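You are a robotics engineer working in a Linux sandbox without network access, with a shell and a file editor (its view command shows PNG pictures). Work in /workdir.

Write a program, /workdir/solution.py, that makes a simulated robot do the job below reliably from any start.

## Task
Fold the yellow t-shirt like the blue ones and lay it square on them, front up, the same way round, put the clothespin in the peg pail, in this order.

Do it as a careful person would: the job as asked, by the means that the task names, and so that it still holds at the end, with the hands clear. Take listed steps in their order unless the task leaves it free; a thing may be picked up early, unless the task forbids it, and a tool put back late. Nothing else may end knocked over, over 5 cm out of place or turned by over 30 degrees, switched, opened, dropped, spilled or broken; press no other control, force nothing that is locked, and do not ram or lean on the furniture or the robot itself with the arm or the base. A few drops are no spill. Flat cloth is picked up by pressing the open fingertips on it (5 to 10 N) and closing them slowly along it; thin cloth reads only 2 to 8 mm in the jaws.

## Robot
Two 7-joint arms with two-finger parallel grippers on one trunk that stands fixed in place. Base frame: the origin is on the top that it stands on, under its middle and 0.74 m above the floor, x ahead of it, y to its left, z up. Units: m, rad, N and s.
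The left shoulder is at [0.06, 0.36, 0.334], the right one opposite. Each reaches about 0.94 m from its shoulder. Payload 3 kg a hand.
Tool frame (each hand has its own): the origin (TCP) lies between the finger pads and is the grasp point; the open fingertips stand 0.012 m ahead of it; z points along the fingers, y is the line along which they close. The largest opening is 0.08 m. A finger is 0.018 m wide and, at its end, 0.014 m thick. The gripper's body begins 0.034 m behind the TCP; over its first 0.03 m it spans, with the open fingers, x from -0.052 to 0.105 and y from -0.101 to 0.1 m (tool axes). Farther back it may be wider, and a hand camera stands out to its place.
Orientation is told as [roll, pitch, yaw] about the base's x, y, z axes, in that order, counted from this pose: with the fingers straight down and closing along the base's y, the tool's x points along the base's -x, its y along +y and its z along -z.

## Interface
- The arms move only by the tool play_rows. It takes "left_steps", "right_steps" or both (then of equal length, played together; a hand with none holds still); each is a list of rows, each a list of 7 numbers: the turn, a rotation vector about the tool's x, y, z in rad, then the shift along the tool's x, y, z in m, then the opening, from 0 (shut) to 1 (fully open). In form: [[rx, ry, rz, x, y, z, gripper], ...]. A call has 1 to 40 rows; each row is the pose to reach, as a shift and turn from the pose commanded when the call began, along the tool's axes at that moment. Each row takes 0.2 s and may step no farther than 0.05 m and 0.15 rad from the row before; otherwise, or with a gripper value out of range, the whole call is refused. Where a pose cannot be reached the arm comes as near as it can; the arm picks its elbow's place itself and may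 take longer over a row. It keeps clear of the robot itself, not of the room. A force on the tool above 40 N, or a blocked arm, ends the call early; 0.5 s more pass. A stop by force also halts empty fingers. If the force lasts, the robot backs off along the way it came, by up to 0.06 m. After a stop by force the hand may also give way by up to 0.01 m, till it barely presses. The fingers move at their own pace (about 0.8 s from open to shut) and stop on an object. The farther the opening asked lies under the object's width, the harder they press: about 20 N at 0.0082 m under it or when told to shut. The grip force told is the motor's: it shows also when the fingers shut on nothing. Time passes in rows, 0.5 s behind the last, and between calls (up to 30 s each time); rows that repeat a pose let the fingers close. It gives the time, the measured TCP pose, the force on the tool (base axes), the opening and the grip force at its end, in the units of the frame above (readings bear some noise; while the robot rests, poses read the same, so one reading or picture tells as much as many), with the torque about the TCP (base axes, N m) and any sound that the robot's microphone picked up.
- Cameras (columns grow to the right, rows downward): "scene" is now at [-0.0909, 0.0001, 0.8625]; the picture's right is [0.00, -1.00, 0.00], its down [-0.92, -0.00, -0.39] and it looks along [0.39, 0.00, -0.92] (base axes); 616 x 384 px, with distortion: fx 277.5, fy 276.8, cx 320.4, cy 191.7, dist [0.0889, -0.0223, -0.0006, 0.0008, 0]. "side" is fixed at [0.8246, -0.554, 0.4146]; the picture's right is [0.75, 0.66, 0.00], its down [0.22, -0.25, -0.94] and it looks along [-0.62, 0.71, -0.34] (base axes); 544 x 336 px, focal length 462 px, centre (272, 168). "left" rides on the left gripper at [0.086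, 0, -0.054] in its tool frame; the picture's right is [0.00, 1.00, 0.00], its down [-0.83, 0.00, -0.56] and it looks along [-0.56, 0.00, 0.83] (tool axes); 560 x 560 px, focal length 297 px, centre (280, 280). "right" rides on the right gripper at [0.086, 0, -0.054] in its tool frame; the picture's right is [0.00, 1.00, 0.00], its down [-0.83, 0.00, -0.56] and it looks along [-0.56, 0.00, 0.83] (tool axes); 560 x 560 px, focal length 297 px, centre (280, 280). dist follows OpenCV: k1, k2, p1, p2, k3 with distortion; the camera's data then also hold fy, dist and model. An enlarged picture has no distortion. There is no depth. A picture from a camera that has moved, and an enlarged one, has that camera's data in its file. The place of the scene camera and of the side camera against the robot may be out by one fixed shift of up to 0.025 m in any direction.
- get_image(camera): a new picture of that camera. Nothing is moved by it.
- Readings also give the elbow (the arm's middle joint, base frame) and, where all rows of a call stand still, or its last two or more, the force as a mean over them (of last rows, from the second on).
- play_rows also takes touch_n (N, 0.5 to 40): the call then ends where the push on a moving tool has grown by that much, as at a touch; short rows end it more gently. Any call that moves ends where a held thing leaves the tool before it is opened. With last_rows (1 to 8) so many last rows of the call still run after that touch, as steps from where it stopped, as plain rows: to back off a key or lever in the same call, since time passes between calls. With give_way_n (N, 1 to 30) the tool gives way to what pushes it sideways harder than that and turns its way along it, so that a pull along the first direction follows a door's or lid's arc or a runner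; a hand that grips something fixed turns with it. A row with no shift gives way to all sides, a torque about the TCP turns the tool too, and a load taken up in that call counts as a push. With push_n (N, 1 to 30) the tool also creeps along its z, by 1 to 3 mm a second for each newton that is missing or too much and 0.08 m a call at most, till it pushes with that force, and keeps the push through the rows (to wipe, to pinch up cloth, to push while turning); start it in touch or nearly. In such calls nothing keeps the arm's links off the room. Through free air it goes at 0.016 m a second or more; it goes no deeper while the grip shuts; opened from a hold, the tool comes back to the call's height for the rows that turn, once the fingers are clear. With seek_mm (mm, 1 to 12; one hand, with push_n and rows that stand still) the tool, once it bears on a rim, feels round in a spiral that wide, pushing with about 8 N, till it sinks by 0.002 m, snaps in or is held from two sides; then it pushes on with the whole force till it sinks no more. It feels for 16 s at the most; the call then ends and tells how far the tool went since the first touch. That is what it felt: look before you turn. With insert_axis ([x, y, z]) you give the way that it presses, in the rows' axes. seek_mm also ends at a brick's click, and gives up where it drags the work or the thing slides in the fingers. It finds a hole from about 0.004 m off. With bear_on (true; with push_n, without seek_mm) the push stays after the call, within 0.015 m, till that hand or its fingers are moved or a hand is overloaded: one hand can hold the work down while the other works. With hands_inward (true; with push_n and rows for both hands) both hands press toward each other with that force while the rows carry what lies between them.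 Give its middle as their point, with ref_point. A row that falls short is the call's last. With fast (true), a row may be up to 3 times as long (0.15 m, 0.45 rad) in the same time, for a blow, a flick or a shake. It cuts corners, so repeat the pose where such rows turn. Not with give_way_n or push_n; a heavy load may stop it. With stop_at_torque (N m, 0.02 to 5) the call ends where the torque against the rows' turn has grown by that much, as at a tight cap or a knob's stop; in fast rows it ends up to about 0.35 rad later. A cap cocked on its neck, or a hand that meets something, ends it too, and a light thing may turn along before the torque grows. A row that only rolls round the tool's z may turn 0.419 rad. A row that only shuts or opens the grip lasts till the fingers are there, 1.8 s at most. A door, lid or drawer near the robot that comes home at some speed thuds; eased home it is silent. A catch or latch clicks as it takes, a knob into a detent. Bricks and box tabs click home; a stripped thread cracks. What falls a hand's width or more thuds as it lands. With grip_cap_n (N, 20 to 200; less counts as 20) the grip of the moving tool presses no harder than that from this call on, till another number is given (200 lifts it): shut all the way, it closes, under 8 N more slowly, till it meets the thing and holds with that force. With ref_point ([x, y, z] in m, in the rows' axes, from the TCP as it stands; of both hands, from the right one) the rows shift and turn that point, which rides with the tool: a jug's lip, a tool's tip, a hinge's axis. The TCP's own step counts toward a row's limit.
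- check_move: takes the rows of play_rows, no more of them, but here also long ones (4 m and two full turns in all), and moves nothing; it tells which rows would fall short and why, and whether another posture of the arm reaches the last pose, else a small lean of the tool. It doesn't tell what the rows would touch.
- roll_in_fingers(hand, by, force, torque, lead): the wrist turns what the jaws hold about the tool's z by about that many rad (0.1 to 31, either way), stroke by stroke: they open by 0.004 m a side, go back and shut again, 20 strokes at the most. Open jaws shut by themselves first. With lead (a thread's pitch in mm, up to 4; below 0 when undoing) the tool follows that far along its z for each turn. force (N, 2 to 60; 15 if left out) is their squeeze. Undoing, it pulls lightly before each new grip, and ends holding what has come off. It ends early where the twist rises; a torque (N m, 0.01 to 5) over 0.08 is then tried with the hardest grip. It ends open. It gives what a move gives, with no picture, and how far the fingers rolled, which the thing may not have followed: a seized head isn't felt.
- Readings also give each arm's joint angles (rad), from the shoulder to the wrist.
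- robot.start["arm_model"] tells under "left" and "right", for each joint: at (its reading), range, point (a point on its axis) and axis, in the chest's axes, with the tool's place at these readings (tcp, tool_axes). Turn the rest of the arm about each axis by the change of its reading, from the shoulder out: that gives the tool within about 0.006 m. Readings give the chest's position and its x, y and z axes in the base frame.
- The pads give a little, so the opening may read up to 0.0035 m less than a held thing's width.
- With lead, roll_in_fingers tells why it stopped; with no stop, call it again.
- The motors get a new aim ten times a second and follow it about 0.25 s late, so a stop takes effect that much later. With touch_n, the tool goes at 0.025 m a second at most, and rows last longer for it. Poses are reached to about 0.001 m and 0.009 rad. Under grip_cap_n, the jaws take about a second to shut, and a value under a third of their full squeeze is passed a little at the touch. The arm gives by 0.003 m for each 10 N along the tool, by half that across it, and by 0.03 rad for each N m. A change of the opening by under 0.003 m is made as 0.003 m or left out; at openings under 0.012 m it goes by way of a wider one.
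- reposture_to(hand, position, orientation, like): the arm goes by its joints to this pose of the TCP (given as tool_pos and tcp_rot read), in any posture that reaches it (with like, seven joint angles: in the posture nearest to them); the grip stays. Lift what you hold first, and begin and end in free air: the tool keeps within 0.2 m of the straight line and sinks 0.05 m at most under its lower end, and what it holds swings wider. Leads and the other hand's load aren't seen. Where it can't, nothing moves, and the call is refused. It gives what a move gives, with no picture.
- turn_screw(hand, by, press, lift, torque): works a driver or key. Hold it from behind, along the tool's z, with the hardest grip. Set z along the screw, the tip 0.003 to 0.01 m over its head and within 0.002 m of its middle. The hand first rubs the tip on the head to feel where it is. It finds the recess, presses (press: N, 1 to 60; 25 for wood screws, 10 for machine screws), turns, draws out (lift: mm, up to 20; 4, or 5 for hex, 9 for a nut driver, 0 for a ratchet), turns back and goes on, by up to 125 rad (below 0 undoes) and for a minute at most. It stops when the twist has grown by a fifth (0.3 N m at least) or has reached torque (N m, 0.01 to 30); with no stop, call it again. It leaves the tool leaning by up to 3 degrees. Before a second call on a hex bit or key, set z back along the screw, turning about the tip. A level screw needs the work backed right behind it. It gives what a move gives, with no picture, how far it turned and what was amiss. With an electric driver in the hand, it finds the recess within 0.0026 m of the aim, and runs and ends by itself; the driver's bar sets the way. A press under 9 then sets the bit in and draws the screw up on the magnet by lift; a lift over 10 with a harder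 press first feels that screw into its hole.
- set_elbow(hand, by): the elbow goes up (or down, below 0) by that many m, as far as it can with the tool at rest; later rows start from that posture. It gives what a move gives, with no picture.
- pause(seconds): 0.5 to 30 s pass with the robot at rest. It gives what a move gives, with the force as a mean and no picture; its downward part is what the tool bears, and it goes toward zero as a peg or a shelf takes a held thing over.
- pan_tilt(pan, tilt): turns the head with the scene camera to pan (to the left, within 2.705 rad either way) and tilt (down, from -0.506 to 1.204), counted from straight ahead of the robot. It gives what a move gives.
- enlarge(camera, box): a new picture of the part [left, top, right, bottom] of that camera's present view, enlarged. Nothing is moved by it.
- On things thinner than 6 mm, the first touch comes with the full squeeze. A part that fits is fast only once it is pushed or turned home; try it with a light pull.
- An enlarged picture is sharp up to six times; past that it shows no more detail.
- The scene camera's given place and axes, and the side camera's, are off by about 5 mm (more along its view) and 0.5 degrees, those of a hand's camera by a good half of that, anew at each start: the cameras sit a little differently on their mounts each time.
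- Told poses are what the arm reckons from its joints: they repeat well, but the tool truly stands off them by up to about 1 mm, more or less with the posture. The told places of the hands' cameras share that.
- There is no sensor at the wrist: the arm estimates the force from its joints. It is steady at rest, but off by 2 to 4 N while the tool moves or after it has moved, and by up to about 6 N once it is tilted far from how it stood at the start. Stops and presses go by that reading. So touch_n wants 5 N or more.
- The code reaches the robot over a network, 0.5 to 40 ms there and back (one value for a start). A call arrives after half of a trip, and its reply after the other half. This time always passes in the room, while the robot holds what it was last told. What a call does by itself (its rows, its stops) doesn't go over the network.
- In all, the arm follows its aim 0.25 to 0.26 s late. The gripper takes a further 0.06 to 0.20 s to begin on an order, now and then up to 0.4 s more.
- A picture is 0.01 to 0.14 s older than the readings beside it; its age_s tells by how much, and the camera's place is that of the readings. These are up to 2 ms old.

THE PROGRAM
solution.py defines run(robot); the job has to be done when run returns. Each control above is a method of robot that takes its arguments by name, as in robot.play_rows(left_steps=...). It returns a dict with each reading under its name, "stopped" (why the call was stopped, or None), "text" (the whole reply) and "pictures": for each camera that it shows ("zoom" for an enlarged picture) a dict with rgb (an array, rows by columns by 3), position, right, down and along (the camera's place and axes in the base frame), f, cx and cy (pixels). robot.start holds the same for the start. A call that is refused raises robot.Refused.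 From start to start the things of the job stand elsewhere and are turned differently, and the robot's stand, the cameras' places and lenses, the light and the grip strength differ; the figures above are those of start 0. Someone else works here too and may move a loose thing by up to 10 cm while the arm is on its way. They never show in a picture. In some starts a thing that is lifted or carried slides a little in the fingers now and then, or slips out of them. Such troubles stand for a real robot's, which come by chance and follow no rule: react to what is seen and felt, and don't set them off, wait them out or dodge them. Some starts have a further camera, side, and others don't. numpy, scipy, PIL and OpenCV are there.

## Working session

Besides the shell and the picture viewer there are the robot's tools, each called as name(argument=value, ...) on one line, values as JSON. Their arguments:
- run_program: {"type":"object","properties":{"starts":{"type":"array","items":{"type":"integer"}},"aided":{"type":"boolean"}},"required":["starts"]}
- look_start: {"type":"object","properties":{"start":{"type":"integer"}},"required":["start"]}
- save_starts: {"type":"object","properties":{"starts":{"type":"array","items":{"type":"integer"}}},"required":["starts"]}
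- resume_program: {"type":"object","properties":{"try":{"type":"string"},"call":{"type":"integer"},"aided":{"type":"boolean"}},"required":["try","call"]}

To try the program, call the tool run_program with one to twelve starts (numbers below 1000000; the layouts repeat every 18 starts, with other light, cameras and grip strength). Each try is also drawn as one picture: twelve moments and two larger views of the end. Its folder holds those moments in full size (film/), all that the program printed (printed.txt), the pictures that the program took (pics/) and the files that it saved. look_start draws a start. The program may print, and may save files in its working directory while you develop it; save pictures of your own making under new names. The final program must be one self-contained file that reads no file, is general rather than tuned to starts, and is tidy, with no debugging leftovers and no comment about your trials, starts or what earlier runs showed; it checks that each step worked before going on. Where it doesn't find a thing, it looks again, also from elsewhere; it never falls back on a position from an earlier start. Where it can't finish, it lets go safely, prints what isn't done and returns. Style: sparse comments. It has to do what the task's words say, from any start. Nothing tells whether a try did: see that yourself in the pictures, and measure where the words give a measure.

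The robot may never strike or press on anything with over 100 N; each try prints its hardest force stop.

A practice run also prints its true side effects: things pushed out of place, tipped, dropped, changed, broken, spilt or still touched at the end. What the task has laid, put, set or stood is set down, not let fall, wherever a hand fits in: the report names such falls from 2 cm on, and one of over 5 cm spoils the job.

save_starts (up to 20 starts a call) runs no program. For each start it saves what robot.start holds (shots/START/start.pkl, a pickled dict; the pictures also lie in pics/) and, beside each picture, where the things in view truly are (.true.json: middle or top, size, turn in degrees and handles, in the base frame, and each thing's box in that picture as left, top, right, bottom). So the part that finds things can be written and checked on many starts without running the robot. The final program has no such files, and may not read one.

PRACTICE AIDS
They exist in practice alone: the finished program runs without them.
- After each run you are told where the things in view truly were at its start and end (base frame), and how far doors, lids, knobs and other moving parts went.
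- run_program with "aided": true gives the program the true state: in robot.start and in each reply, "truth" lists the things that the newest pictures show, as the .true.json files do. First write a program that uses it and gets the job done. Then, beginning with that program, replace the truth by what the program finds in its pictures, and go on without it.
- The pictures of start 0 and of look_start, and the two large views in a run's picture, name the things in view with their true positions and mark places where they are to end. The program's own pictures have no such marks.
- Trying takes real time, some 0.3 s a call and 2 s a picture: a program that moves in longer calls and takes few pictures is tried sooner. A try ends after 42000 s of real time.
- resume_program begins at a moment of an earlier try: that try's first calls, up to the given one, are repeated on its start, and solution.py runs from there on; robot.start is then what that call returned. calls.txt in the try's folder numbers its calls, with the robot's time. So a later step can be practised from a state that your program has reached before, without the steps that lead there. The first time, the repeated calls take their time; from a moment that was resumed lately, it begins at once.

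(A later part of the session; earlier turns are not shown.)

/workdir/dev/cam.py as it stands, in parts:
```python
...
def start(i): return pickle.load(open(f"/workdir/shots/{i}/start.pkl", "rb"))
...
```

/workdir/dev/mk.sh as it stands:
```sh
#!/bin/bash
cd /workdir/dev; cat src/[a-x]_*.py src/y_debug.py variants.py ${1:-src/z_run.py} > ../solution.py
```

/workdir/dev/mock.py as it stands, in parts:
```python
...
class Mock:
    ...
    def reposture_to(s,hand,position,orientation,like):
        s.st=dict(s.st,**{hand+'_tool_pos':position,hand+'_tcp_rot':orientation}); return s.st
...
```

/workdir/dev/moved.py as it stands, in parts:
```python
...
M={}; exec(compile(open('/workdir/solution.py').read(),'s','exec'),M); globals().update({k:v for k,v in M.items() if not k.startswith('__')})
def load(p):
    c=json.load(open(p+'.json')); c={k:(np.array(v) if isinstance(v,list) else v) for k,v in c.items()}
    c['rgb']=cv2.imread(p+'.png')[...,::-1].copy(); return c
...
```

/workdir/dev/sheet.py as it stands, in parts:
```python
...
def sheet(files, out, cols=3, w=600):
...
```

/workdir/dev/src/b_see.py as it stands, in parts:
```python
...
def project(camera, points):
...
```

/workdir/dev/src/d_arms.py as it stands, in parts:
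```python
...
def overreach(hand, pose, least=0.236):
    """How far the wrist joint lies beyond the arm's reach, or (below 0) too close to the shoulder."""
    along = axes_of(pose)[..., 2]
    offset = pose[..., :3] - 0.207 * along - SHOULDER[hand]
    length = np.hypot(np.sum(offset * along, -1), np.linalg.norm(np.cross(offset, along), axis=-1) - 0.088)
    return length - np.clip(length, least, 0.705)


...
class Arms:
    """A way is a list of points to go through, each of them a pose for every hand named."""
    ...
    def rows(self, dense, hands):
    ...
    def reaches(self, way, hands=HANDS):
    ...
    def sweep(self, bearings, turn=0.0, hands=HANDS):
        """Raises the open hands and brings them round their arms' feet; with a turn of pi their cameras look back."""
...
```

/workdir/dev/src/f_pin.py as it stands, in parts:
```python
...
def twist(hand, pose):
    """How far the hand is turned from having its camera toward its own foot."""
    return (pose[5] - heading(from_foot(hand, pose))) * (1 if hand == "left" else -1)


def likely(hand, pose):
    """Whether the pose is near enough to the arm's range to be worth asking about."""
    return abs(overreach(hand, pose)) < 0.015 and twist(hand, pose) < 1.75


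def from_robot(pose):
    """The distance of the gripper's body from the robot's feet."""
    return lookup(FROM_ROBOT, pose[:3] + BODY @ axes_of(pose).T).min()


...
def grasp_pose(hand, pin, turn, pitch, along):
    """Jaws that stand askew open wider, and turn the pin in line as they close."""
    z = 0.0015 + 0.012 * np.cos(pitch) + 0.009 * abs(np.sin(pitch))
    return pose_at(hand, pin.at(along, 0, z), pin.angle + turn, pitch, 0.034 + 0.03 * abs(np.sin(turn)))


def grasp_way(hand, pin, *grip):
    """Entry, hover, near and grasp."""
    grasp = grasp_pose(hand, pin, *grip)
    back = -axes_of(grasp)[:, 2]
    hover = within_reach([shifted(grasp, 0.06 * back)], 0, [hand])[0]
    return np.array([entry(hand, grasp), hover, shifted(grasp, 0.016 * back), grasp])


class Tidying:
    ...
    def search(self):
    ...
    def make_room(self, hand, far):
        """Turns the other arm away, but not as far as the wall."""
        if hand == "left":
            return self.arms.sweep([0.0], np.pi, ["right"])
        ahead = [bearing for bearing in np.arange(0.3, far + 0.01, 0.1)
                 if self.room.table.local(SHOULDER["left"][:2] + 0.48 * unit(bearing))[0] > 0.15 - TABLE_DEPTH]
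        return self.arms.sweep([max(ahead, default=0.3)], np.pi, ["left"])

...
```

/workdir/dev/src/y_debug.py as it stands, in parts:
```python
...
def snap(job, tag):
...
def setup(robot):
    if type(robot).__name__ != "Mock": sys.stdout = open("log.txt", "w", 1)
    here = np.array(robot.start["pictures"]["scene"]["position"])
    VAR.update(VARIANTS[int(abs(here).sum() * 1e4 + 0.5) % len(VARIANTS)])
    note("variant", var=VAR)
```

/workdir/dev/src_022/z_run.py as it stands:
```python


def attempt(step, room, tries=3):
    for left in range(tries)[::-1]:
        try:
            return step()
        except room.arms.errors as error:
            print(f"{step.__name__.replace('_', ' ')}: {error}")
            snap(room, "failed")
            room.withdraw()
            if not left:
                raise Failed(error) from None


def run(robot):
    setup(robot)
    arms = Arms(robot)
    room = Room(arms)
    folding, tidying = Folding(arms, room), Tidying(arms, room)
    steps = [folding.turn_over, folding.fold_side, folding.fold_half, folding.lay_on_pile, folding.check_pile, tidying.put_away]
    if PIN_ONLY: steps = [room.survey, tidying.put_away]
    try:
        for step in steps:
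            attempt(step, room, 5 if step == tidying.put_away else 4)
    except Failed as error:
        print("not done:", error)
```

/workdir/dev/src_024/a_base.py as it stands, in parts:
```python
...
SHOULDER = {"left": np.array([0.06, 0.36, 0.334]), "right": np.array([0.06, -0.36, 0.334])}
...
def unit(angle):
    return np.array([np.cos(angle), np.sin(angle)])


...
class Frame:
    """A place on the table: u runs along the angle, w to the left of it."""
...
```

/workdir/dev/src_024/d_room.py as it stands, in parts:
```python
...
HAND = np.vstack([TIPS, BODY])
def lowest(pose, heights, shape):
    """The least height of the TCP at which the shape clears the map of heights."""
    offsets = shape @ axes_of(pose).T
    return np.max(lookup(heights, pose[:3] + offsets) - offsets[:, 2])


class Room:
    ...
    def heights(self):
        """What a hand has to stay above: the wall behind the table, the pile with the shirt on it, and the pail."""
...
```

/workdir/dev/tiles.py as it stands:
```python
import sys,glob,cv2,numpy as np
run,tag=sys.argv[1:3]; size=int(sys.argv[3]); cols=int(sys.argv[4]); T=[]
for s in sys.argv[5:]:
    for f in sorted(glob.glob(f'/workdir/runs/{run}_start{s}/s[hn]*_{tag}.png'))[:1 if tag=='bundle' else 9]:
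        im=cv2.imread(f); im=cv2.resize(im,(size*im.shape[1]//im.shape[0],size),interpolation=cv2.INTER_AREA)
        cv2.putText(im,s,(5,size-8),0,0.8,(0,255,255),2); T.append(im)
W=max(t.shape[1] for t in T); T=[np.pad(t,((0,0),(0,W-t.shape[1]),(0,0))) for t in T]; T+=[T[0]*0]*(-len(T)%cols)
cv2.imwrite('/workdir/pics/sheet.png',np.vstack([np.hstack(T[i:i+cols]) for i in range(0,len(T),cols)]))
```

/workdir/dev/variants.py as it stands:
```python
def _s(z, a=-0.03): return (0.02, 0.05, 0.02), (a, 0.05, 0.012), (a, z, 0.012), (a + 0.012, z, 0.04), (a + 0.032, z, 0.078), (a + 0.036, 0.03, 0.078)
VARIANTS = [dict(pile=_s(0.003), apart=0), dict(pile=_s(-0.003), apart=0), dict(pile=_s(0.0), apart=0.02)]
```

View /workdir/pics/sheet.png

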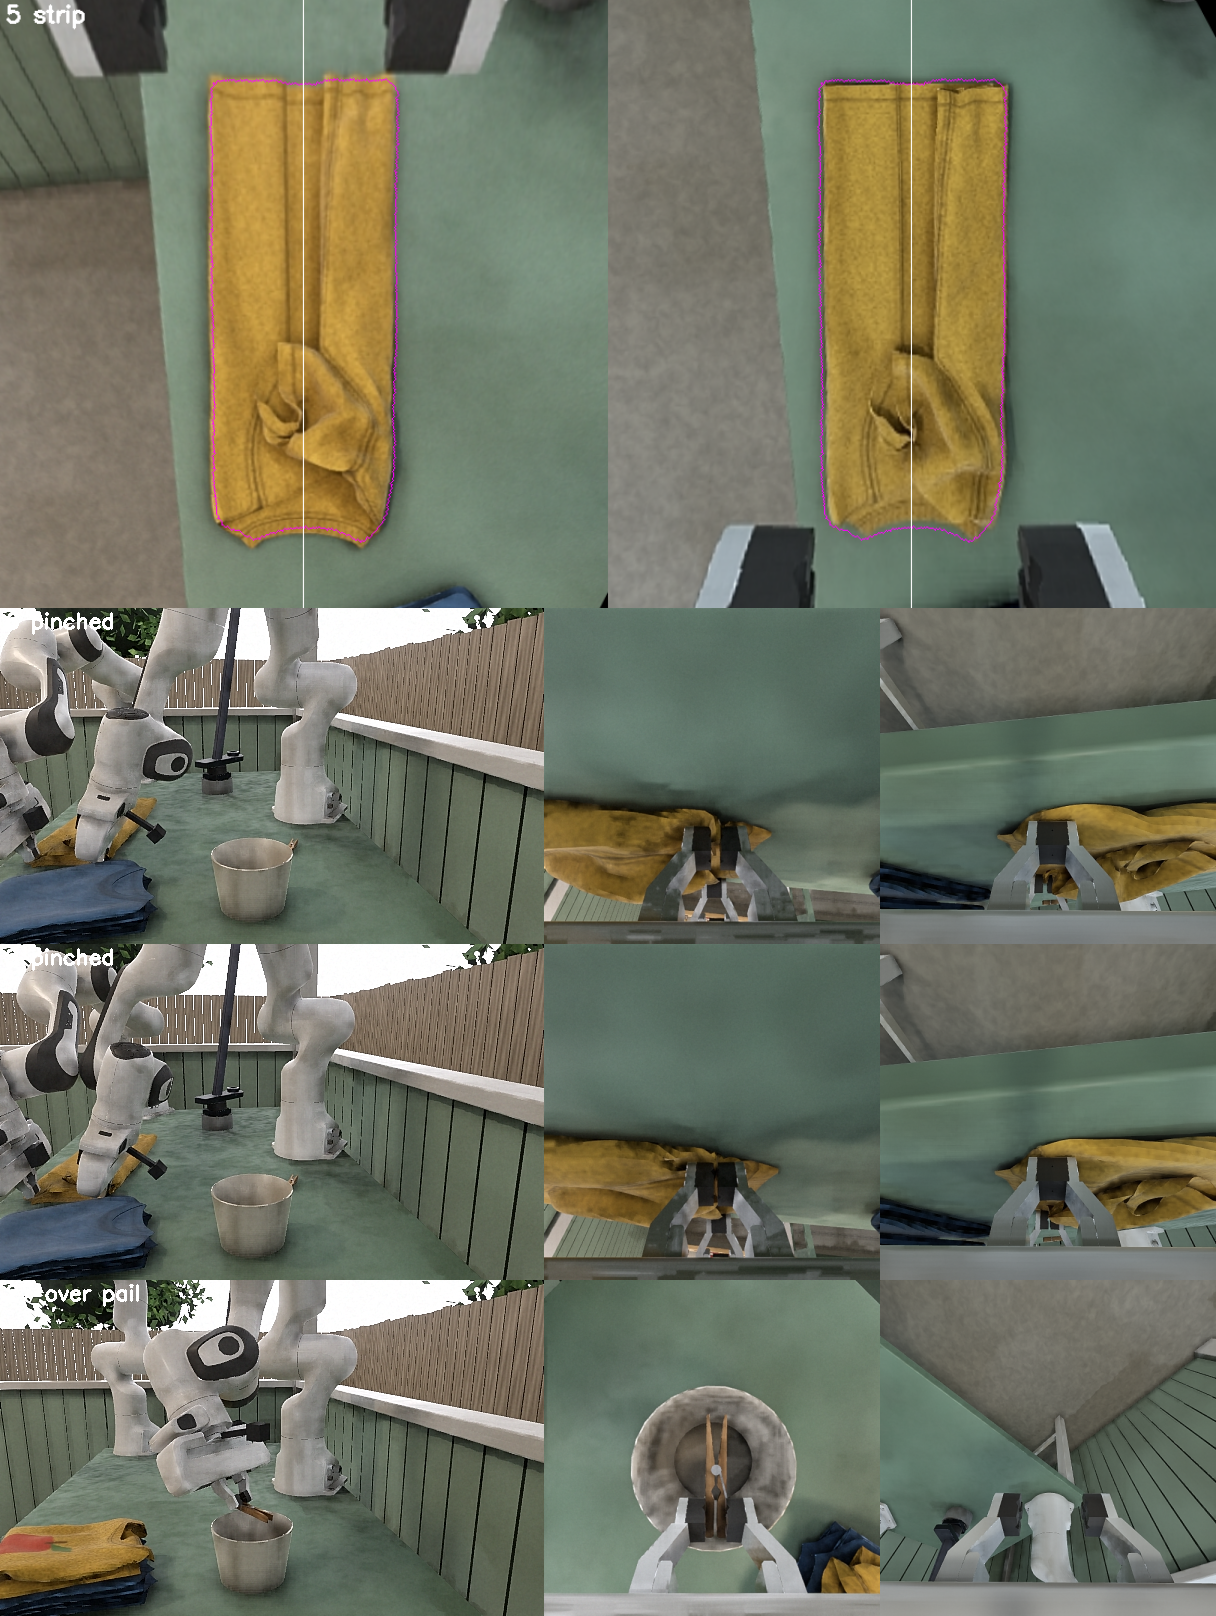

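```bash
cd /workdir/runs; python3 - <<'E'
import glob,re
for d in sorted(glob.glob('02[3-6]_*')):
    L=open(d+'/log.txt').read().split('\n'); out=[]; tag=''
    for i,l in enumerate(L):
        if l.startswith('-- show'): tag=l.split()[3][:2]
        if l.startswith('-- snap') and 'pinched' in l:
            ops=[float(re.search(r'op (\S+)',x)[1])*1000 for x in L[i-3:i] if x.startswith('    l') or x.startswith('    r')]
            out.append(tag+' '+'/'.join('%.1f'%o for o in ops))
    print(d[:3],d[9:].rjust(3),' | '.join(out))
E
sed -n '/## lay /,/snap .* after/p' 026_start52/log.txt | cut -c1-170 | tail -14
```

```text
023   0 sh 4.6/3.2 | tu 4.6/3.9 | st 7.4/6.9 | bu 7.4/8.7
023   1 sh 5.2/4.6 | tu 3.6/2.2 | st 4.6/3.8 | bu 7.8/6.8
023  12 sh 4.1/4.1 | tu 4.4/2.3 | st 3.2/2.8 | bu 8.3/6.9
023  14 sh 2.2/3.5
023  15 sh 5.0/5.4 | tu 2.5/4.2 | st 3.9/3.9 | bu 8.6/8.8
023  16 sh 4.6/3.4 | tu 1.9/3.0 | st 2.7/1.9 | bu 6.8/6.5
023  17 sh 4.2/3.0 | tu 4.9/3.8 | st 5.0/2.6 | bu 7.7/8.3
023   5 sh 5.1/3.2 | tu 4.1/3.7 | st 5.5/5.5 | bu 6.4/6.7
023   6 sh 4.3/3.8 | tu 5.4/4.0 | st 5.0/5.2 | bu 4.1/8.3
023   9 sh 3.8/3.8 | tu 4.6/2.4 | st 3.5/4.6 | bu 6.3/6.6
024   0 sh 4.4/3.2 | tu 4.4/4.8 | st 6.7/2.8 | bu 8.3/7.4
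024  14 sh 3.8/3.5 | tu 4.5/3.0 | st 4.0/5.0 | bu 4.6/9.1
024  15 sh 3.4/3.9 | tu 5.0/4.1 | st 4.0/1.9 | bu 8.9/9.3
024  16 sh 4.6/3.4 | tu 2.3/3.0 | st 2.7/4.2 | bu 10.3/9.1
024  17 sh 4.6/3.4 | tu 3.4/4.7 | st 3.7/2.3
024  18 sh 5.4/3.2 | tu 4.3/2.0 | st 4.7/4.7 | bu 7.2/5.9
024  25 sh 3.4/3.9 | tu 4.2/2.6 | st 2.6/2.3 | bu 8.3/6.8
024  33 sh 4.9/4.9 | tu 2.7/4.6 | st 4.6/4.2 | bu 8.0/6.8
024  34 sh 2.9/4.9 | tu 4.2/3.2 | st 2.9/4.4 | bu 8.0/6.1
024  35 sh 5.5/3.2 | tu 3.9/3.6 | st 4.0/2.7 | bu 6.2/10.0
024   5 sh 4.8/3.0 | tu 5.3/4.1 | st 5.3/3.7 | bu 5.3/6.9
024   7 sh 3.6/5.8 | tu 2.2/5.0 | st 4.8/6.5
026  36 sh 5.3/2.9 | tu 4.4/4.8 | st 4.4/2.2 | bu 4.0/5.3
026  37 sh 4.8/4.8 | tu 4.8/2.2 | st 4.0/2.6 | bu 9.8/5.8
026  38 sh 4.0/4.0 | tu 2.1/3.8 | st 4.8/0.0 | st 2.1/0.0 | st 3.6/3.6 | bu 6.7/9.9
026  39 sh 4.0/4.9 | tu 4.2/2.5 | st 4.2/2.3 | bu 9.4/8.8
026  40 sh 3.7/2.9 | tu 5.0/4.3 | st 4.0/3.8 | bu 4.2/6.7
026  43 sh 3.4/5.5 | tu 2.2/5.0 | st 4.1/2.6 | bu 6.7/7.2
026  44 sh 3.8/5.0 | tu 4.0/2.7 | st 4.2/4.6 | bu 6.2/5.4
026  45 sh 4.2/4.2 | tu 4.2/4.2 | st 2.7/3.4 | bu 5.7/4.6
026  48 sh 5.0/4.7 | tu 2.8/1.9 | st 5.0/5.3 | bu 5.0/4.7
026  49 sh 4.2/3.8 | tu 2.2/3.6 | st 4.2/3.2 | bu 5.6/7.8
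026  52 sh 3.8/5.6 | tu 2.2/4.3 | st 4.9/7.4 | bu 8.4/10.9
026  53 sh 5.0/5.0 | tu 4.1/4.5 | st 3.8/5.0 | bu 9.4/6.5
    l [0.694, 0.418, 0.071, 0.0, -0.285, -2.168]  err 0.001/0.00 F [-1.0, -1.0, 2.0] op 0.0071 q [-0.09, 0.72, -0.06, 1.68, 0.3, 0.96, -2.51] e [0.33, 0.39, 0.52]
    r [0.615, 0.302, 0.072, -0.004, -0.452, 0.974]  err 0.002/0.00 F [1.0, 0.0, 0.0] op 0.0085 q [1.01, 1.28, -0.27, 0.86, 0.46, 0.6, -0.3] e [0.25, -0.1, 0.35]
-- snap 13 on pile
t=144.9 wall=4165 rows=6 stop=None
    l [0.663, 0.441, 0.161, -0.001, -0.282, -2.168]  err 0.001/0.00 F [0.0, 1.0, 1.0] op 0.0451 q [-0.09, 0.5, -0.11, 1.8, 0.28, 1.07, -2.52] e [0.28, 0.39, 0.57]
    r [0.585, 0.325, 0.159, -0.004, -0.45, 0.974]  err 0.003/0.00 F [-0.0, 0.0, -2.0] op 0.0447 q [1.09, 1.09, -0.3, 0.98, 0.41, 0.66, -0.24] e [0.23, -0.09, 0.41]
-- snap 14 before
## truth before {'name': 'small yellow t-shirt', 'centre': [0.709, 0.32, 0.055], 'corners': [[0.722, 0.193, 0.057], [0.836, 0.332, 0.06], [0.675, 0.448, 0.045], [0.588, 0
## truth before {'name': 'small folded blue t-shirt', 'centre': [0.707, 0.327, 0.031], 'size': [0.189, 0.229, 0.021], 'yaw': 53.0, 'tilt': 0, 'foot_top_z': [0.021, 0.042]
## truth before {'name': 'small folded blue t-shirt', 'centre': [0.692, 0.328, 0.01], 'size': [0.189, 0.229, 0.021], 'yaw': 51.0, 'tilt': 0, 'foot_top_z': [-0.002, 0.022]
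t=148.1 wall=4220 rows=13 stop=None
    l [0.694, 0.428, 0.17, -0.005, -0.283, -2.168]  err 0.001/0.00 F [0.0, 0.0, 1.0] op 0.0777 q [-0.09, 0.56, -0.08, 1.67, 0.27, 1.13, -2.48] e [0.3, 0.39, 0.56]
    r [0.605, 0.299, 0.172, 0.0, -0.454, 0.972]  err 0.001/0.00 F [1.0, 0.0, -2.0] op 0.0777 q [1.06, 1.03, -0.3, 1.06, 0.44, 0.65, -0.3] e [0.23, -0.1, 0.43]
-- snap 15 after
```

```bash
cd /workdir/dev; cat > truebox.py <<'E'
from moved import *
import re,sys
M['note']=lambda *a,**k:None
run=sys.argv[1]; rows=[]
def rect(c,f,z,R=0.14,N=420):
    s=np.linspace(-R,R,N); P=f.origin+s[:,None,None]*f.axes[0]+s[None,:,None]*f.axes[1]
    im=cv2.remap(c['rgb'],project(c,np.dstack([P,np.full(P.shape[:2],z)])),None,cv2.INTER_CUBIC)[...,::-1].copy()
    im=np.clip(255*(im/255.)**0.7,0,255).astype(np.uint8)
    k=lambda v:int(round((v+R)/(2*R)*(N-1)))
    cv2.rectangle(im,(k(-0.0945),k(-0.1145)),(k(0.0945),k(0.1145)),(0,0,255),1); return im
for s in sys.argv[2:]:
    d=f'../runs/{run}_start{s}'; L=open(d+'/log.txt').read()
    T=[eval(x) for x in re.findall(r'## truth \w+ (\{.*\})',L)]; b=max([t for t in T if 'blue' in t['name']],key=lambda t:t['centre'][2])
    f=Frame(b['centre'],np.radians(b['yaw']-90))
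    P=[p[:-4] for p in sorted(glob.glob(d+'/pics/*.png')) if '000_' not in p and ('left' in p or 'right' in p)]
    cams=[load(p) for p in P]; cs=pickle.load(open(sorted(glob.glob(d+'/cams_*bundle.pkl'))[0],'rb'))
    k=next(i for i,c in enumerate(cams) if c['rgb'].shape==cs[0]['rgb'].shape and (c['rgb']==cs[0]['rgb']).all())
    laid=pickle.load(open(sorted(glob.glob(d+'/cams_*laid.pkl'))[-1],'rb'))
    rows.append(np.hstack([rect(c,f,0.037) for c in cams[k-2:k]]+[rect(c,f,0.056) for c in laid]))
cv2.imwrite('../pics/sheet.png',np.vstack(rows))
E
python3 truebox.py 026 37 48 38
```

```text
(no output)
```

View /workdir/pics/sheet.png

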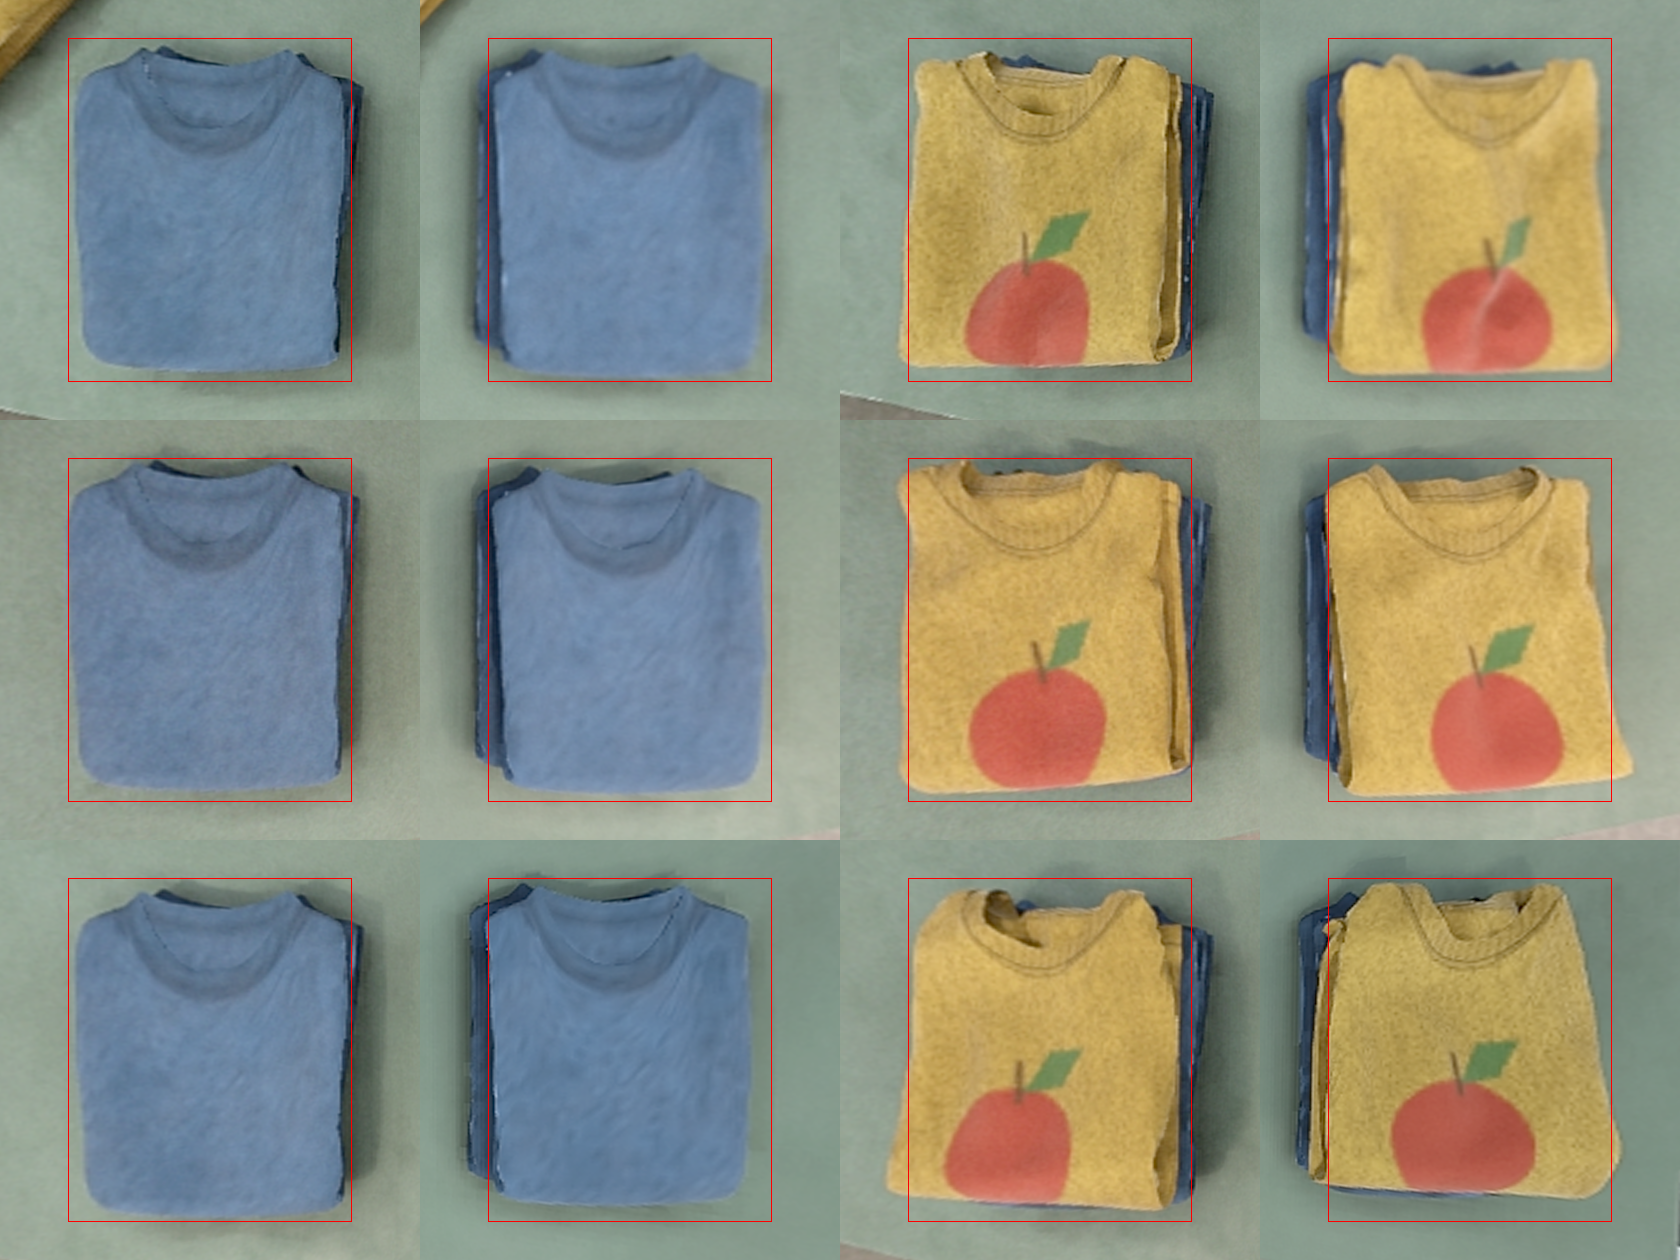

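```bash
cd /workdir/runs; for d in 023_* 024_* 026_*; do echo "$d $(grep -h '## bundle' $d/log.txt | tail -1 | cut -d' ' -f3,4) | $(grep -h '## laid' $d/log.txt | cut -d' ' -f3-7) | $(grep -h '## half' $d/log.txt | tail -1 | cut -d' ' -f5-8)"; done; cd ../dev; python3 tiles.py 026 bundle 300 3 37 38 40 48 36 39 44 53 43 45 49 52
```

```text
023_start0 length=0.208 width=0.175 | length=0.226 width=0.179 off=[0.02, 0.005] turn=8.794 | start=[0.192, 0.199] goal=[-0.158, -0.159]
023_start1 length=0.212 width=0.184 | length=0.209 width=0.184 off=[-0.001, 0.001] turn=2.069 | start=[0.19, 0.183] goal=[-0.163, -0.164]
023_start12 length=0.210 width=0.181 | length=0.203 width=0.184 off=[0.005, 0.001] turn=2.872 | start=[0.192, 0.188] goal=[-0.16, -0.159]
023_start14  |  | 
023_start15 length=0.202 width=0.176 | length=0.208 width=0.178 off=[0.004, -0.005] turn=-2.963 | start=[0.182, 0.188] goal=[-0.155, -0.155]
023_start16 length=0.209 width=0.172 | length=0.206 width=0.175 off=[0.0, -0.011] turn=-2.631 | start=[0.193, 0.185] goal=[-0.162, -0.162]
023_start17 length=0.211 width=0.176 | length=0.213 width=0.176 off=[0.001, -0.001] turn=2.743 | start=[0.188, 0.195] goal=[-0.158, -0.161]
023_start5 length=0.203 width=0.176 | length=0.210 width=0.181 off=[0.002, 0.001] turn=1.118 | start=[0.185, 0.191] goal=[-0.163, -0.159]
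023_start6 length=0.215 width=0.180 | length=0.212 width=0.182 off=[0.007, -0.001] turn=1.803 | start=[0.188, 0.188] goal=[-0.163, -0.167]
023_start9 length=0.217 width=0.182 | length=0.219 width=0.184 off=[0.009, -0.002] turn=-1.228 | start=[0.189, 0.19] goal=[-0.168, -0.164]
024_start0 length=0.214 width=0.174 | length=0.206 width=0.176 off=[-0.003, 0.001] turn=2.022 | start=[0.194, 0.2] goal=[-0.157, -0.157]
024_start14 length=0.209 width=0.183 | length=0.210 width=0.184 off=[0.0, -0.006] turn=-2.324 | start=[0.182, 0.182] goal=[-0.168, -0.167]
024_start15 length=0.207 width=0.180 | length=0.204 width=0.183 off=[-0.001, -0.001] turn=1.449 | start=[0.182, 0.184] goal=[-0.156, -0.158]
024_start16 length=0.217 width=0.173 | length=0.207 width=0.177 off=[0.001, -0.002] turn=-0.422 | start=[0.195, 0.187] goal=[-0.163, -0.162]
024_start17 length=0.207 width=0.178 |  | start=[0.186, 0.191] goal=[-0.158, -0.162]
024_start18 length=0.211 width=0.181 | length=0.204 width=0.181 off=[0.0, -0.0] turn=1.363 | start=[0.19, 0.187] goal=[-0.157, -0.157]
024_start25 length=0.214 width=0.185 | length=0.209 width=0.185 off=[-0.002, 0.002] turn=2.929 | start=[0.187, 0.185] goal=[-0.164, -0.165]
024_start33 length=0.218 width=0.177 | length=0.208 width=0.184 off=[0.002, 0.003] turn=3.652 | start=[0.19, 0.19] goal=[-0.16, -0.158]
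024_start34 length=0.213 width=0.173 | length=0.209 width=0.177 off=[-0.003, 0.003] turn=2.344 | start=[0.193, 0.187] goal=[-0.163, -0.164]
024_start35 length=0.213 width=0.178 | length=0.204 width=0.179 off=[0.008, -0.006] turn=-3.027 | start=[0.189, 0.191] goal=[-0.156, -0.158]
024_start5 length=0.214 width=0.177 | length=0.210 width=0.181 off=[-0.0, -0.002] turn=1.703 | start=[0.182, 0.188] goal=[-0.166, -0.167]
024_start7 length=0.212 width=0.181 |  | start=[0.191, 0.187] goal=[-0.164, -0.164]
026_start36 length=0.212 width=0.183 | length=0.210 width=0.184 off=[0.002, -0.0] turn=-0.341 | start=[0.185, 0.191] goal=[-0.163, -0.166]
026_start37 length=0.210 width=0.181 | length=0.207 width=0.180 off=[0.001, 0.001] turn=1.172 | start=[0.188, 0.186] goal=[-0.163, -0.156]
026_start38 length=0.214 width=0.183 | length=0.208 width=0.186 off=[-0.005, -0.001] turn=0.352 | start=[0.181, 0.176] goal=[-0.158, -0.157]
026_start39 length=0.217 width=0.187 | length=0.209 width=0.187 off=[-0.005, 0.002] turn=2.526 | start=[0.189, 0.185] goal=[-0.161, -0.164]
026_start40 length=0.214 width=0.178 | length=0.212 width=0.178 off=[0.005, -0.005] turn=-2.130 | start=[0.186, 0.187] goal=[-0.163, -0.164]
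026_start43 length=0.218 width=0.180 | length=0.212 width=0.186 off=[0.003, -0.0] turn=-1.849 | start=[0.192, 0.19] goal=[-0.157, -0.161]
026_start44 length=0.223 width=0.182 | length=0.222 width=0.182 off=[-0.004, -0.001] turn=1.816 | start=[0.187, 0.187] goal=[-0.17, -0.167]
026_start45 length=0.216 width=0.176 | length=0.220 width=0.183 off=[0.0, 0.007] turn=4.413 | start=[0.177, 0.185] goal=[-0.168, -0.169]
026_start48 length=0.216 width=0.181 | length=0.216 width=0.185 off=[-0.001, 0.001] turn=2.753 | start=[0.187, 0.181] goal=[-0.167, -0.165]
026_start49 length=0.212 width=0.182 | length=0.211 width=0.180 off=[-0.006, -0.001] turn=-1.033 | start=[0.191, 0.191] goal=[-0.161, -0.163]
026_start52 length=0.213 width=0.180 | length=0.203 width=0.186 off=[-0.009, -0.001] turn=-4.259 | start=[0.191, 0.19] goal=[-0.156, -0.159]
026_start53 length=0.212 width=0.186 | length=0.207 width=0.182 off=[-0.005, 0.005] turn=4.890 | start=[0.184, 0.178] goal=[-0.166, -0.162]
```

View /workdir/pics/sheet.png

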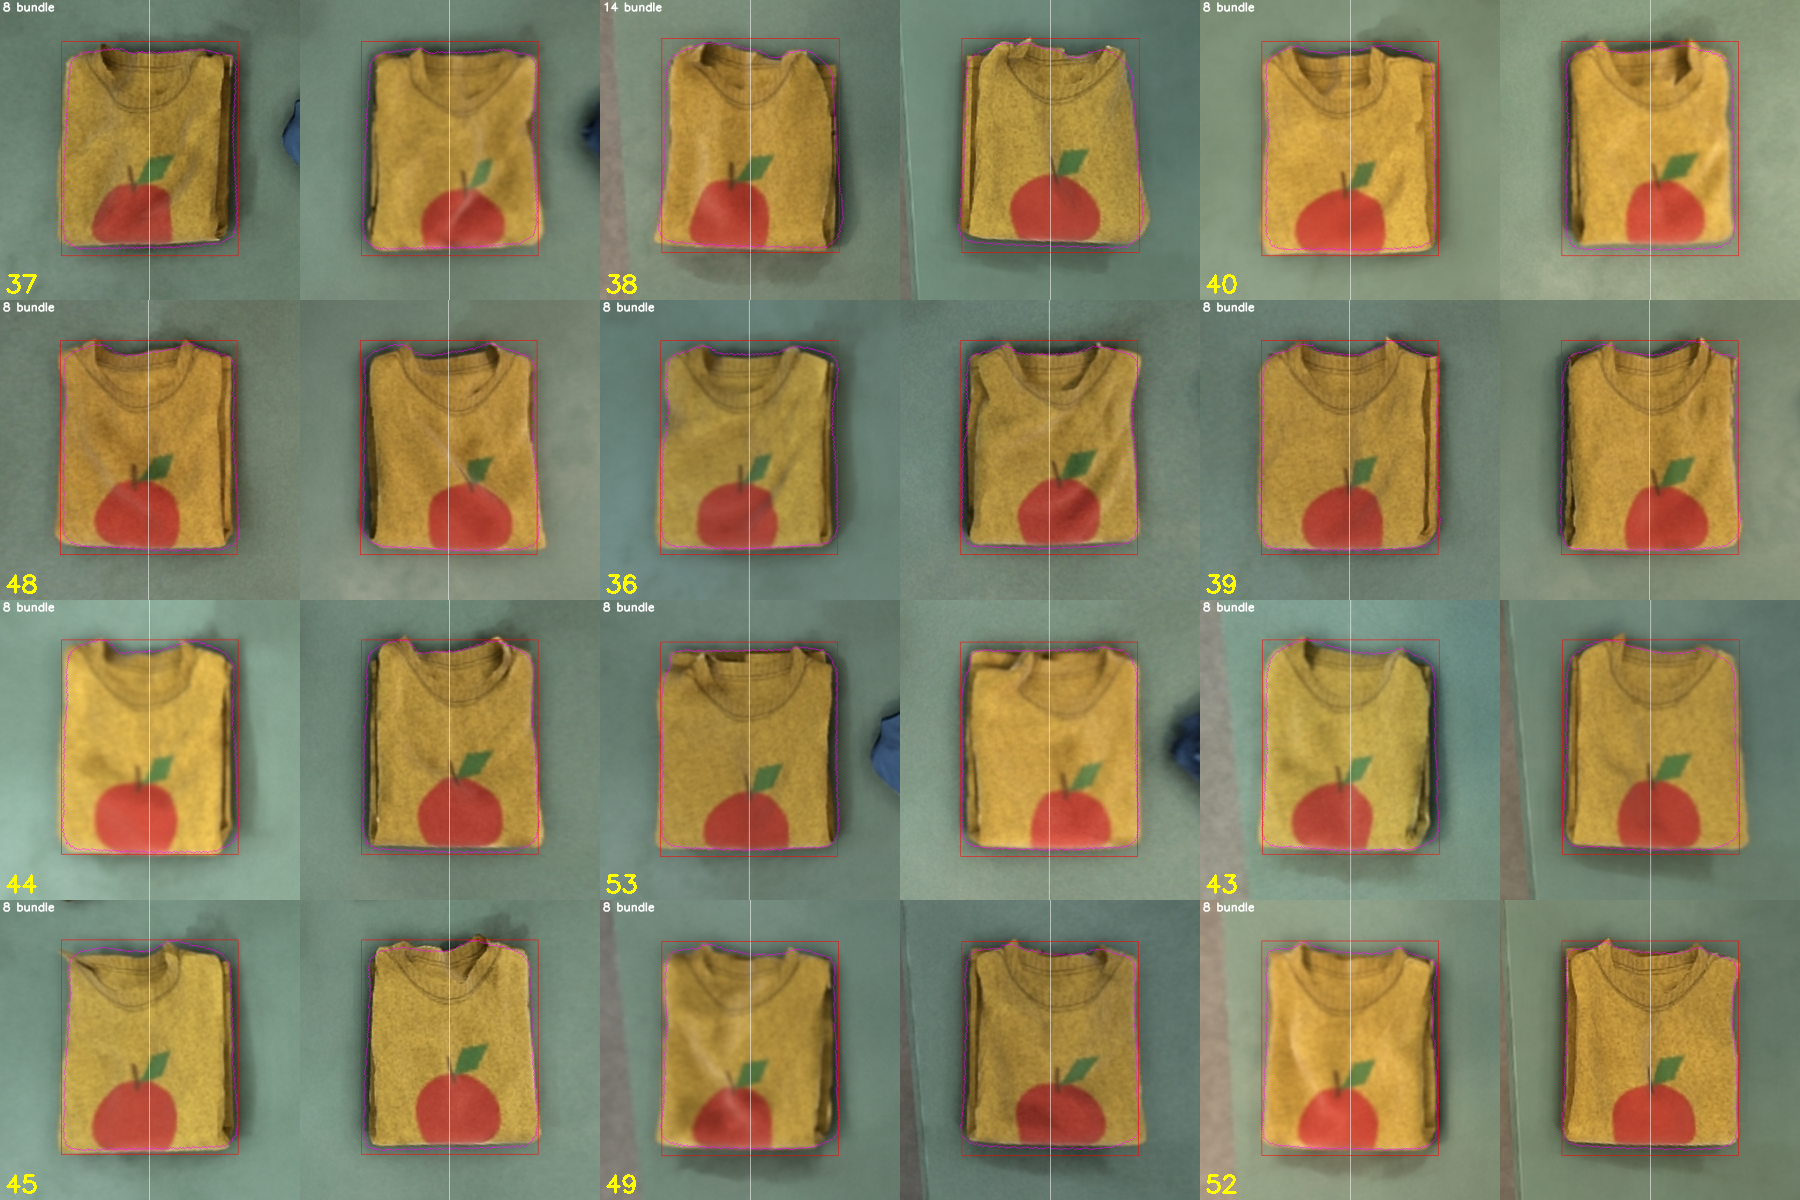

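```bash
cd /workdir/runs; grep -n -B3 -A6 "err 0.257" 026_start38/log.txt | cut -c1-700; cat ../dev/dry.py | head -30; ls ../dev/old
```

```text
404-    l [0.56, 0.36, 0.33, 0.0, -0.004, -0.003]  F [1.0, 2.0, -0.0] op 0.0111 q [-0.06, -0.14, 0.06, 2.24, 0.01, 1.04, -0.01] e [0.1, 0.36, 0.66]
405-    r [0.538, -0.212, 0.33, 0.0, -0.002, 0.3]  F [-0.0, 1.0, -0.0] op 0.0357 q [0.27, -0.14, 0.03, 2.23, 0.0, 1.04, -0.0] e [0.1, -0.35, 0.66]
406-t=287.3 wall=5231 rows=25 stop=None
407:    l [0.499, 0.026, 0.222, -0.003, 0.728, -0.771]  err 0.257/0.03 F [0.0, -0.0, 1.0] op 0.0111 q [0.03, 0.81, 0.9, 1.45, -0.48, 1.9, 0.24] e [0.32, 0.29, 0.51]
408-    TEXT time: 287.3 | left_tool_pos: [0.4989, 0.0264, 0.2218] | left_tcp_rot: [-0.003, 0.728, -0.771] | left_contact_force: [0.4, -0.3, 0.9] | left_wrist_torque: [0.17, -0.21, 0.05] | left_opening: 0.0111 | left_grasp_force: 31.9 | left_joint angles: [0.03, 0.813, 0.897, 1.449, -0.483, 1.902, 0.241] | left_elbow: [0.3228, 0.2881, 0.5139] | left hand out of reach, approached as far as the arm can: row 19 (row 19: the arm would meet the other arm; short by 0.007 m and 0.035 rad) | right_tool_pos: [0.5378, -0.2121, 0.3297] | ri
409-put away: a hand didn't get where it should
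410--- snap 28 failed
411-t=296.0 wall=5261 rows=5 stop=None
412-    l [0.5, 0.025, 0.022, -0.002, 0.726, -0.771]  err 0.001/0.00 F [1.0, -1.0, 2.0] op 0.0111 q [0.12, 1.12, 0.74, 1.44, -0.64, 1.63, 0.27] e [0.36, 0.27, 0.42]
413-    r [0.538, -0.212, 0.33, 0.0, -0.002, 0.3]  err 0.000/0.00 F [-1.0, 1.0, -0.0] op 0.0357 q [0.27, -0.14, 0.03, 2.23, 0.0, 1.04, -0.0] e [0.1, -0.35, 0.66]

def run(robot):
    setup(robot)
    arms = Arms(robot); room = Room(arms); job = Folding(arms, room)
    shirt, mask, free = room.survey()
    strip0, side, order = choose_place(shirt, free, room.obstacles(), clearance(room.pile.mask))
    rng = np.random.default_rng(int(1e4 * abs(strip0.origin[0] + robot.start["left_tool_pos"][0])))
    class B: length, width = 0.213, 0.182
    def Q(): return " | ".join(" ".join("%4.1f" % x for x in arms.state[h + "_joint angles"]) for h in HANDS)
    def who(way):
        if arms.reaches(way): return "ok"
        t = arms.text
        return "".join(h[0] for h in HANDS if h + " hand would fall short" in t) + ("*" if "other arm" in t else "")
    TILTS = (-0.55, -0.3, 0, 0.3)
    for cycle, come in enumerate((-0.12, -0.35, 0.25, -0.12, -0.35, 0.25)):
        strip = strip0.moved(*rng.normal(0, 0.008, 2), rng.normal(0, 0.02))
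        frame = strip.moved(0.325, 0, np.pi); outer, pleat, hang = -0.11, 0.05, 0.181
        spread, lean = STANCES[0]; w = (spread, -spread)
        try:
            arms.home() if cycle else None
            arms.visit(within_reach(pair(*[Frame(frame.origin, wrap(frame.angle + np.pi / 2, np.pi / 2)).at(s * 0.16, 0, 0.35) for s in (1, -1)], opening=0.036)))
            grasp = side_by_side(frame, outer + pleat / 2, w, 0.032, lean, -0.12, pleat)
            high = side_by_side(frame, outer + pleat / 2, w, 0.028, lean, come, pleat)
            job.approach(high)
            arms.go([within_reach(shifted(high, h * UP), 0, least=least) for h, least in ((0.09, 0.28), (0.05, 0.26))])
            def way(tilt):
                pts = [within_reach(side_by_side(frame, u, w, z, lean, np.multiply(tilt, k)), 0) for u, z, k in ((outer + 0.055, 0.07, 0.7), (outer + 0.1, 0.11, 1), (outer + pleat + 0.6 * hang, 0.015 + hang, 1), (outer + pleat + 0.75 * hang, 0.29, 0.7))]
                lay = job.laying(B, hang, spread, lean, 0.1, 0.008, 0.008)
                return pts + swing(pts[-1], within_reach(lay[0]))
            down = [shifted(grasp, 0.022 * UP), shifted(grasp, 0.006 * UP), grasp]
a_base.py
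b_see.py
c_plan.py
d_arms.py
e_fold.py
y_debug.py
z_exp.py
z_pin0.py
z_pin1.py
z_run.py
```

```bash
cd /workdir/dev; cat > probe_park.py <<'E'

def run(robot):
    setup(robot)
    arms = Arms(robot); room = Room(arms); job = Tidying(arms, room)
    T = {t["name"]: t for t in (robot.start["truth"]["things"] if isinstance(robot.start["truth"], dict) else robot.start["truth"])}
    pin = Frame(T["clothespin"]["centre"], np.radians(T["clothespin"]["yaw"]))
    room.pail = np.array(T["peg pail"]["centre"][:2]); room.table = Frame((0.675, 0), 0)
    hand = "right"; heights = room.heights(); rated = []
    for turn, flip, pitch, along in itertools.product(np.linspace(-1, 1, 21), (0, np.pi), (-0.35, 0, 0.3, 0.6, 0.75), (-0.024, 0, 0.024)):
        grasp = grasp_pose(hand, pin, turn + flip, pitch, along)
        if likely(hand, grasp) and from_robot(grasp) > -0.02 and grasp[2] >= lowest(grasp, heights, HAND):
            cost = abs(turn) + 0.3 * abs(pitch) + 10 * abs(along) + 0.12 * abs(twist(hand, grasp))
            cost += 40 * abs(overreach(hand, grasp)) + 4 * abs(overreach(hand, grasp, 0.33)) - 8 * min(from_robot(grasp), 0.07)
            rated.append((cost, (turn + flip, pitch, along)))
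    rated = sorted(rated)[:36]
    print("RES", [tuple(np.round(g, 2).tolist()) for _, g in rated])
    global note
    note = lambda *a, **k: None
    def test(name):
        out = ""
        for _, grip in rated:
            ok = arms.reaches(grasp_way(hand, pin, *grip), [hand]); t = arms.text
            out += "+" if ok else "a" if "other arm" in t else "b" if "body" in t else "j"
        print("RES", name, out, np.round(arms.state["left_joint angles"], 2).tolist())
    arms.sweep((0.0, 0.3), np.pi)
    job.make_room(hand, 1.3); test("now      ")
    for b, r in ((1.3, 0.5), (0.8, 0.55), (1.55, 0.55), (0.3, 0.5)):
        try:
            arms.state = robot.reposture_to(hand="left", position=[*(SHOULDER["left"][:2] + r * unit(b)), 0.42], orientation=[0, 0, b], like=[b, -0.1, 0, 2.1, 0, 1.05, 0])
        except robot.Refused as e:
            print("RES refused", e); continue
        test("b%.2f r%.2f" % (b, r))
    snap(job, "end")
E
./mk.sh probe_park.py
```

```text
(no output)
```

run_program(starts=[36,39,53,40], aided=true)

```text
start 36: the program ran to its end; ended at 28 s after 189 calls; force stops 0; side effects: pressed on porch posts with the arm or base; picture: runs/027_start36/film.png
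truly, at the start (base frame, m): small yellow t-shirt middle [0.354, -0.155, 0.002], its own corners (two of the hem, then the upper outer ends) [[0.605, -0.291, 0.002], [0.563, 0.039, 0.002], [0.208, 0.081, 0.003], [0.272, -0.419, 0.003]], the middle of its top edge [0.153, -0.18, 0.002], 100% lying open; clothespin middle [0.006, 0.215, 0.005], turned -131.0 degrees; peg pail middle [0.199, 0.224, 0.043], turned 154.0 degrees; small folded blue t-shirt middle [0.488, 0.245, 0.031], turned 86.0 degrees; small folded blue t-shirt middle [0.478, 0.246, 0.01], turned 83.0 degrees
truly, at the end (base frame, m): small yellow t-shirt middle [0.354, -0.155, 0.002], its own corners (two of the hem, then the upper outer ends) [[0.605, -0.291, 0.002], [0.563, 0.039, 0.002], [0.208, 0.081, 0.003], [0.272, -0.419, 0.003]], the middle of its top edge [0.153, -0.18, 0.002], 100% lying open; clothespin middle [0.006, 0.215, 0.005], turned -131.0 degrees; peg pail middle [0.199, 0.224, 0.043], turned 154.0 degrees

start 39: the program ran to its end; ended at 24 s after 189 calls; force stops 0; side effects: none; picture: runs/027_start39/film.png
truly, at the start (base frame, m): small yellow t-shirt middle [0.374, -0.154, 0.002], its own corners (two of the hem, then the upper outer ends) [[0.576, -0.356, 0.002], [0.629, -0.027, 0.002], [0.301, 0.113, 0.003], [0.22, -0.385, 0.003]], the middle of its top edge [0.174, -0.122, 0.002], 100% lying open; clothespin middle [0.002, 0.194, 0.005], turned 46.0 degrees; peg pail middle [0.248, 0.343, 0.043], turned 65.0 degrees; small folded blue t-shirt middle [0.515, 0.28, 0.031], turned 81.0 degrees; small folded blue t-shirt middle [0.505, 0.284, 0.01], turned 79.0 degrees
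truly, at the end (base frame, m): small yellow t-shirt middle [0.374, -0.154, 0.002], its own corners (two of the hem, then the upper outer ends) [[0.576, -0.356, 0.002], [0.629, -0.027, 0.002], [0.301, 0.113, 0.003], [0.22, -0.385, 0.003]], the middle of its top edge [0.174, -0.122, 0.002], 100% lying open; clothespin middle [0.002, 0.194, 0.005], turned 46.0 degrees; peg pail middle [0.248, 0.343, 0.043], turned 65.0 degrees

start 53: the program ran to its end; ended at 27 s after 189 calls; force stops 0; side effects: pressed on porch posts with the arm or base; picture: runs/027_start53/film.png
truly, at the start (base frame, m): small yellow t-shirt middle [0.356, -0.142, 0.002], its own corners (two of the hem, then the upper outer ends) [[0.591, -0.303, 0.002], [0.583, 0.03, 0.002], [0.235, 0.107, 0.003], [0.247, -0.397, 0.002]], the middle of its top edge [0.153, -0.147, 0.002], 100% lying open; clothespin middle [0.01, 0.203, 0.005], turned -32.0 degrees; peg pail middle [0.247, 0.377, 0.043], turned 103.0 degrees; small folded blue t-shirt middle [0.491, 0.221, 0.031], turned 100.0 degrees; small folded blue t-shirt middle [0.48, 0.209, 0.01], turned 97.0 degrees
truly, at the end (base frame, m): small yellow t-shirt middle [0.356, -0.142, 0.002], its own corners (two of the hem, then the upper outer ends) [[0.591, -0.303, 0.002], [0.583, 0.03, 0.002], [0.235, 0.107, 0.003], [0.247, -0.397, 0.002]], the middle of its top edge [0.153, -0.147, 0.002], 100% lying open; clothespin middle [0.01, 0.203, 0.005], turned -32.0 degrees; peg pail middle [0.247, 0.377, 0.043], turned 103.0 degrees

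start 40: the program ran to its end; ended at 27 s after 189 calls; force stops 1, the hardest at 40 N; side effects: none; picture: runs/027_start40/film.png
truly, at the start (base frame, m): small yellow t-shirt middle [0.395, -0.056, 0.002], its own corners (two of the hem, then the upper outer ends) [[0.628, -0.221, 0.002], [0.625, 0.112, 0.002], [0.279, 0.195, 0.003], [0.282, -0.309, 0.003]], the middle of its top edge [0.192, -0.057, 0.002], 100% lying open; clothespin middle [0.031, 0.178, 0.005], turned -93.0 degrees; peg pail middle [0.252, 0.304, 0.043], turned 170.0 degrees; small folded blue t-shirt middle [0.493, 0.416, 0.031], turned 99.0 degrees; small folded blue t-shirt middle [0.482, 0.405, 0.01], turned 96.0 degrees
truly, at the end (base frame, m): small yellow t-shirt middle [0.395, -0.056, 0.002], its own corners (two of the hem, then the upper outer ends) [[0.628, -0.221, 0.002], [0.625, 0.112, 0.002], [0.279, 0.195, 0.003], [0.282, -0.309, 0.003]], the middle of its top edge [0.192, -0.057, 0.002], 100% lying open; clothespin middle [0.031, 0.178, 0.005], turned -93.0 degrees; peg pail middle [0.252, 0.304, 0.043], turned 170.0 degrees; small folded blue t-shirt middle [0.493, 0.416, 0.031], turned 99.0 degrees; small folded blue t-shirt middle [0.482, 0.405, 0.01], turned 96.0 degrees
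```

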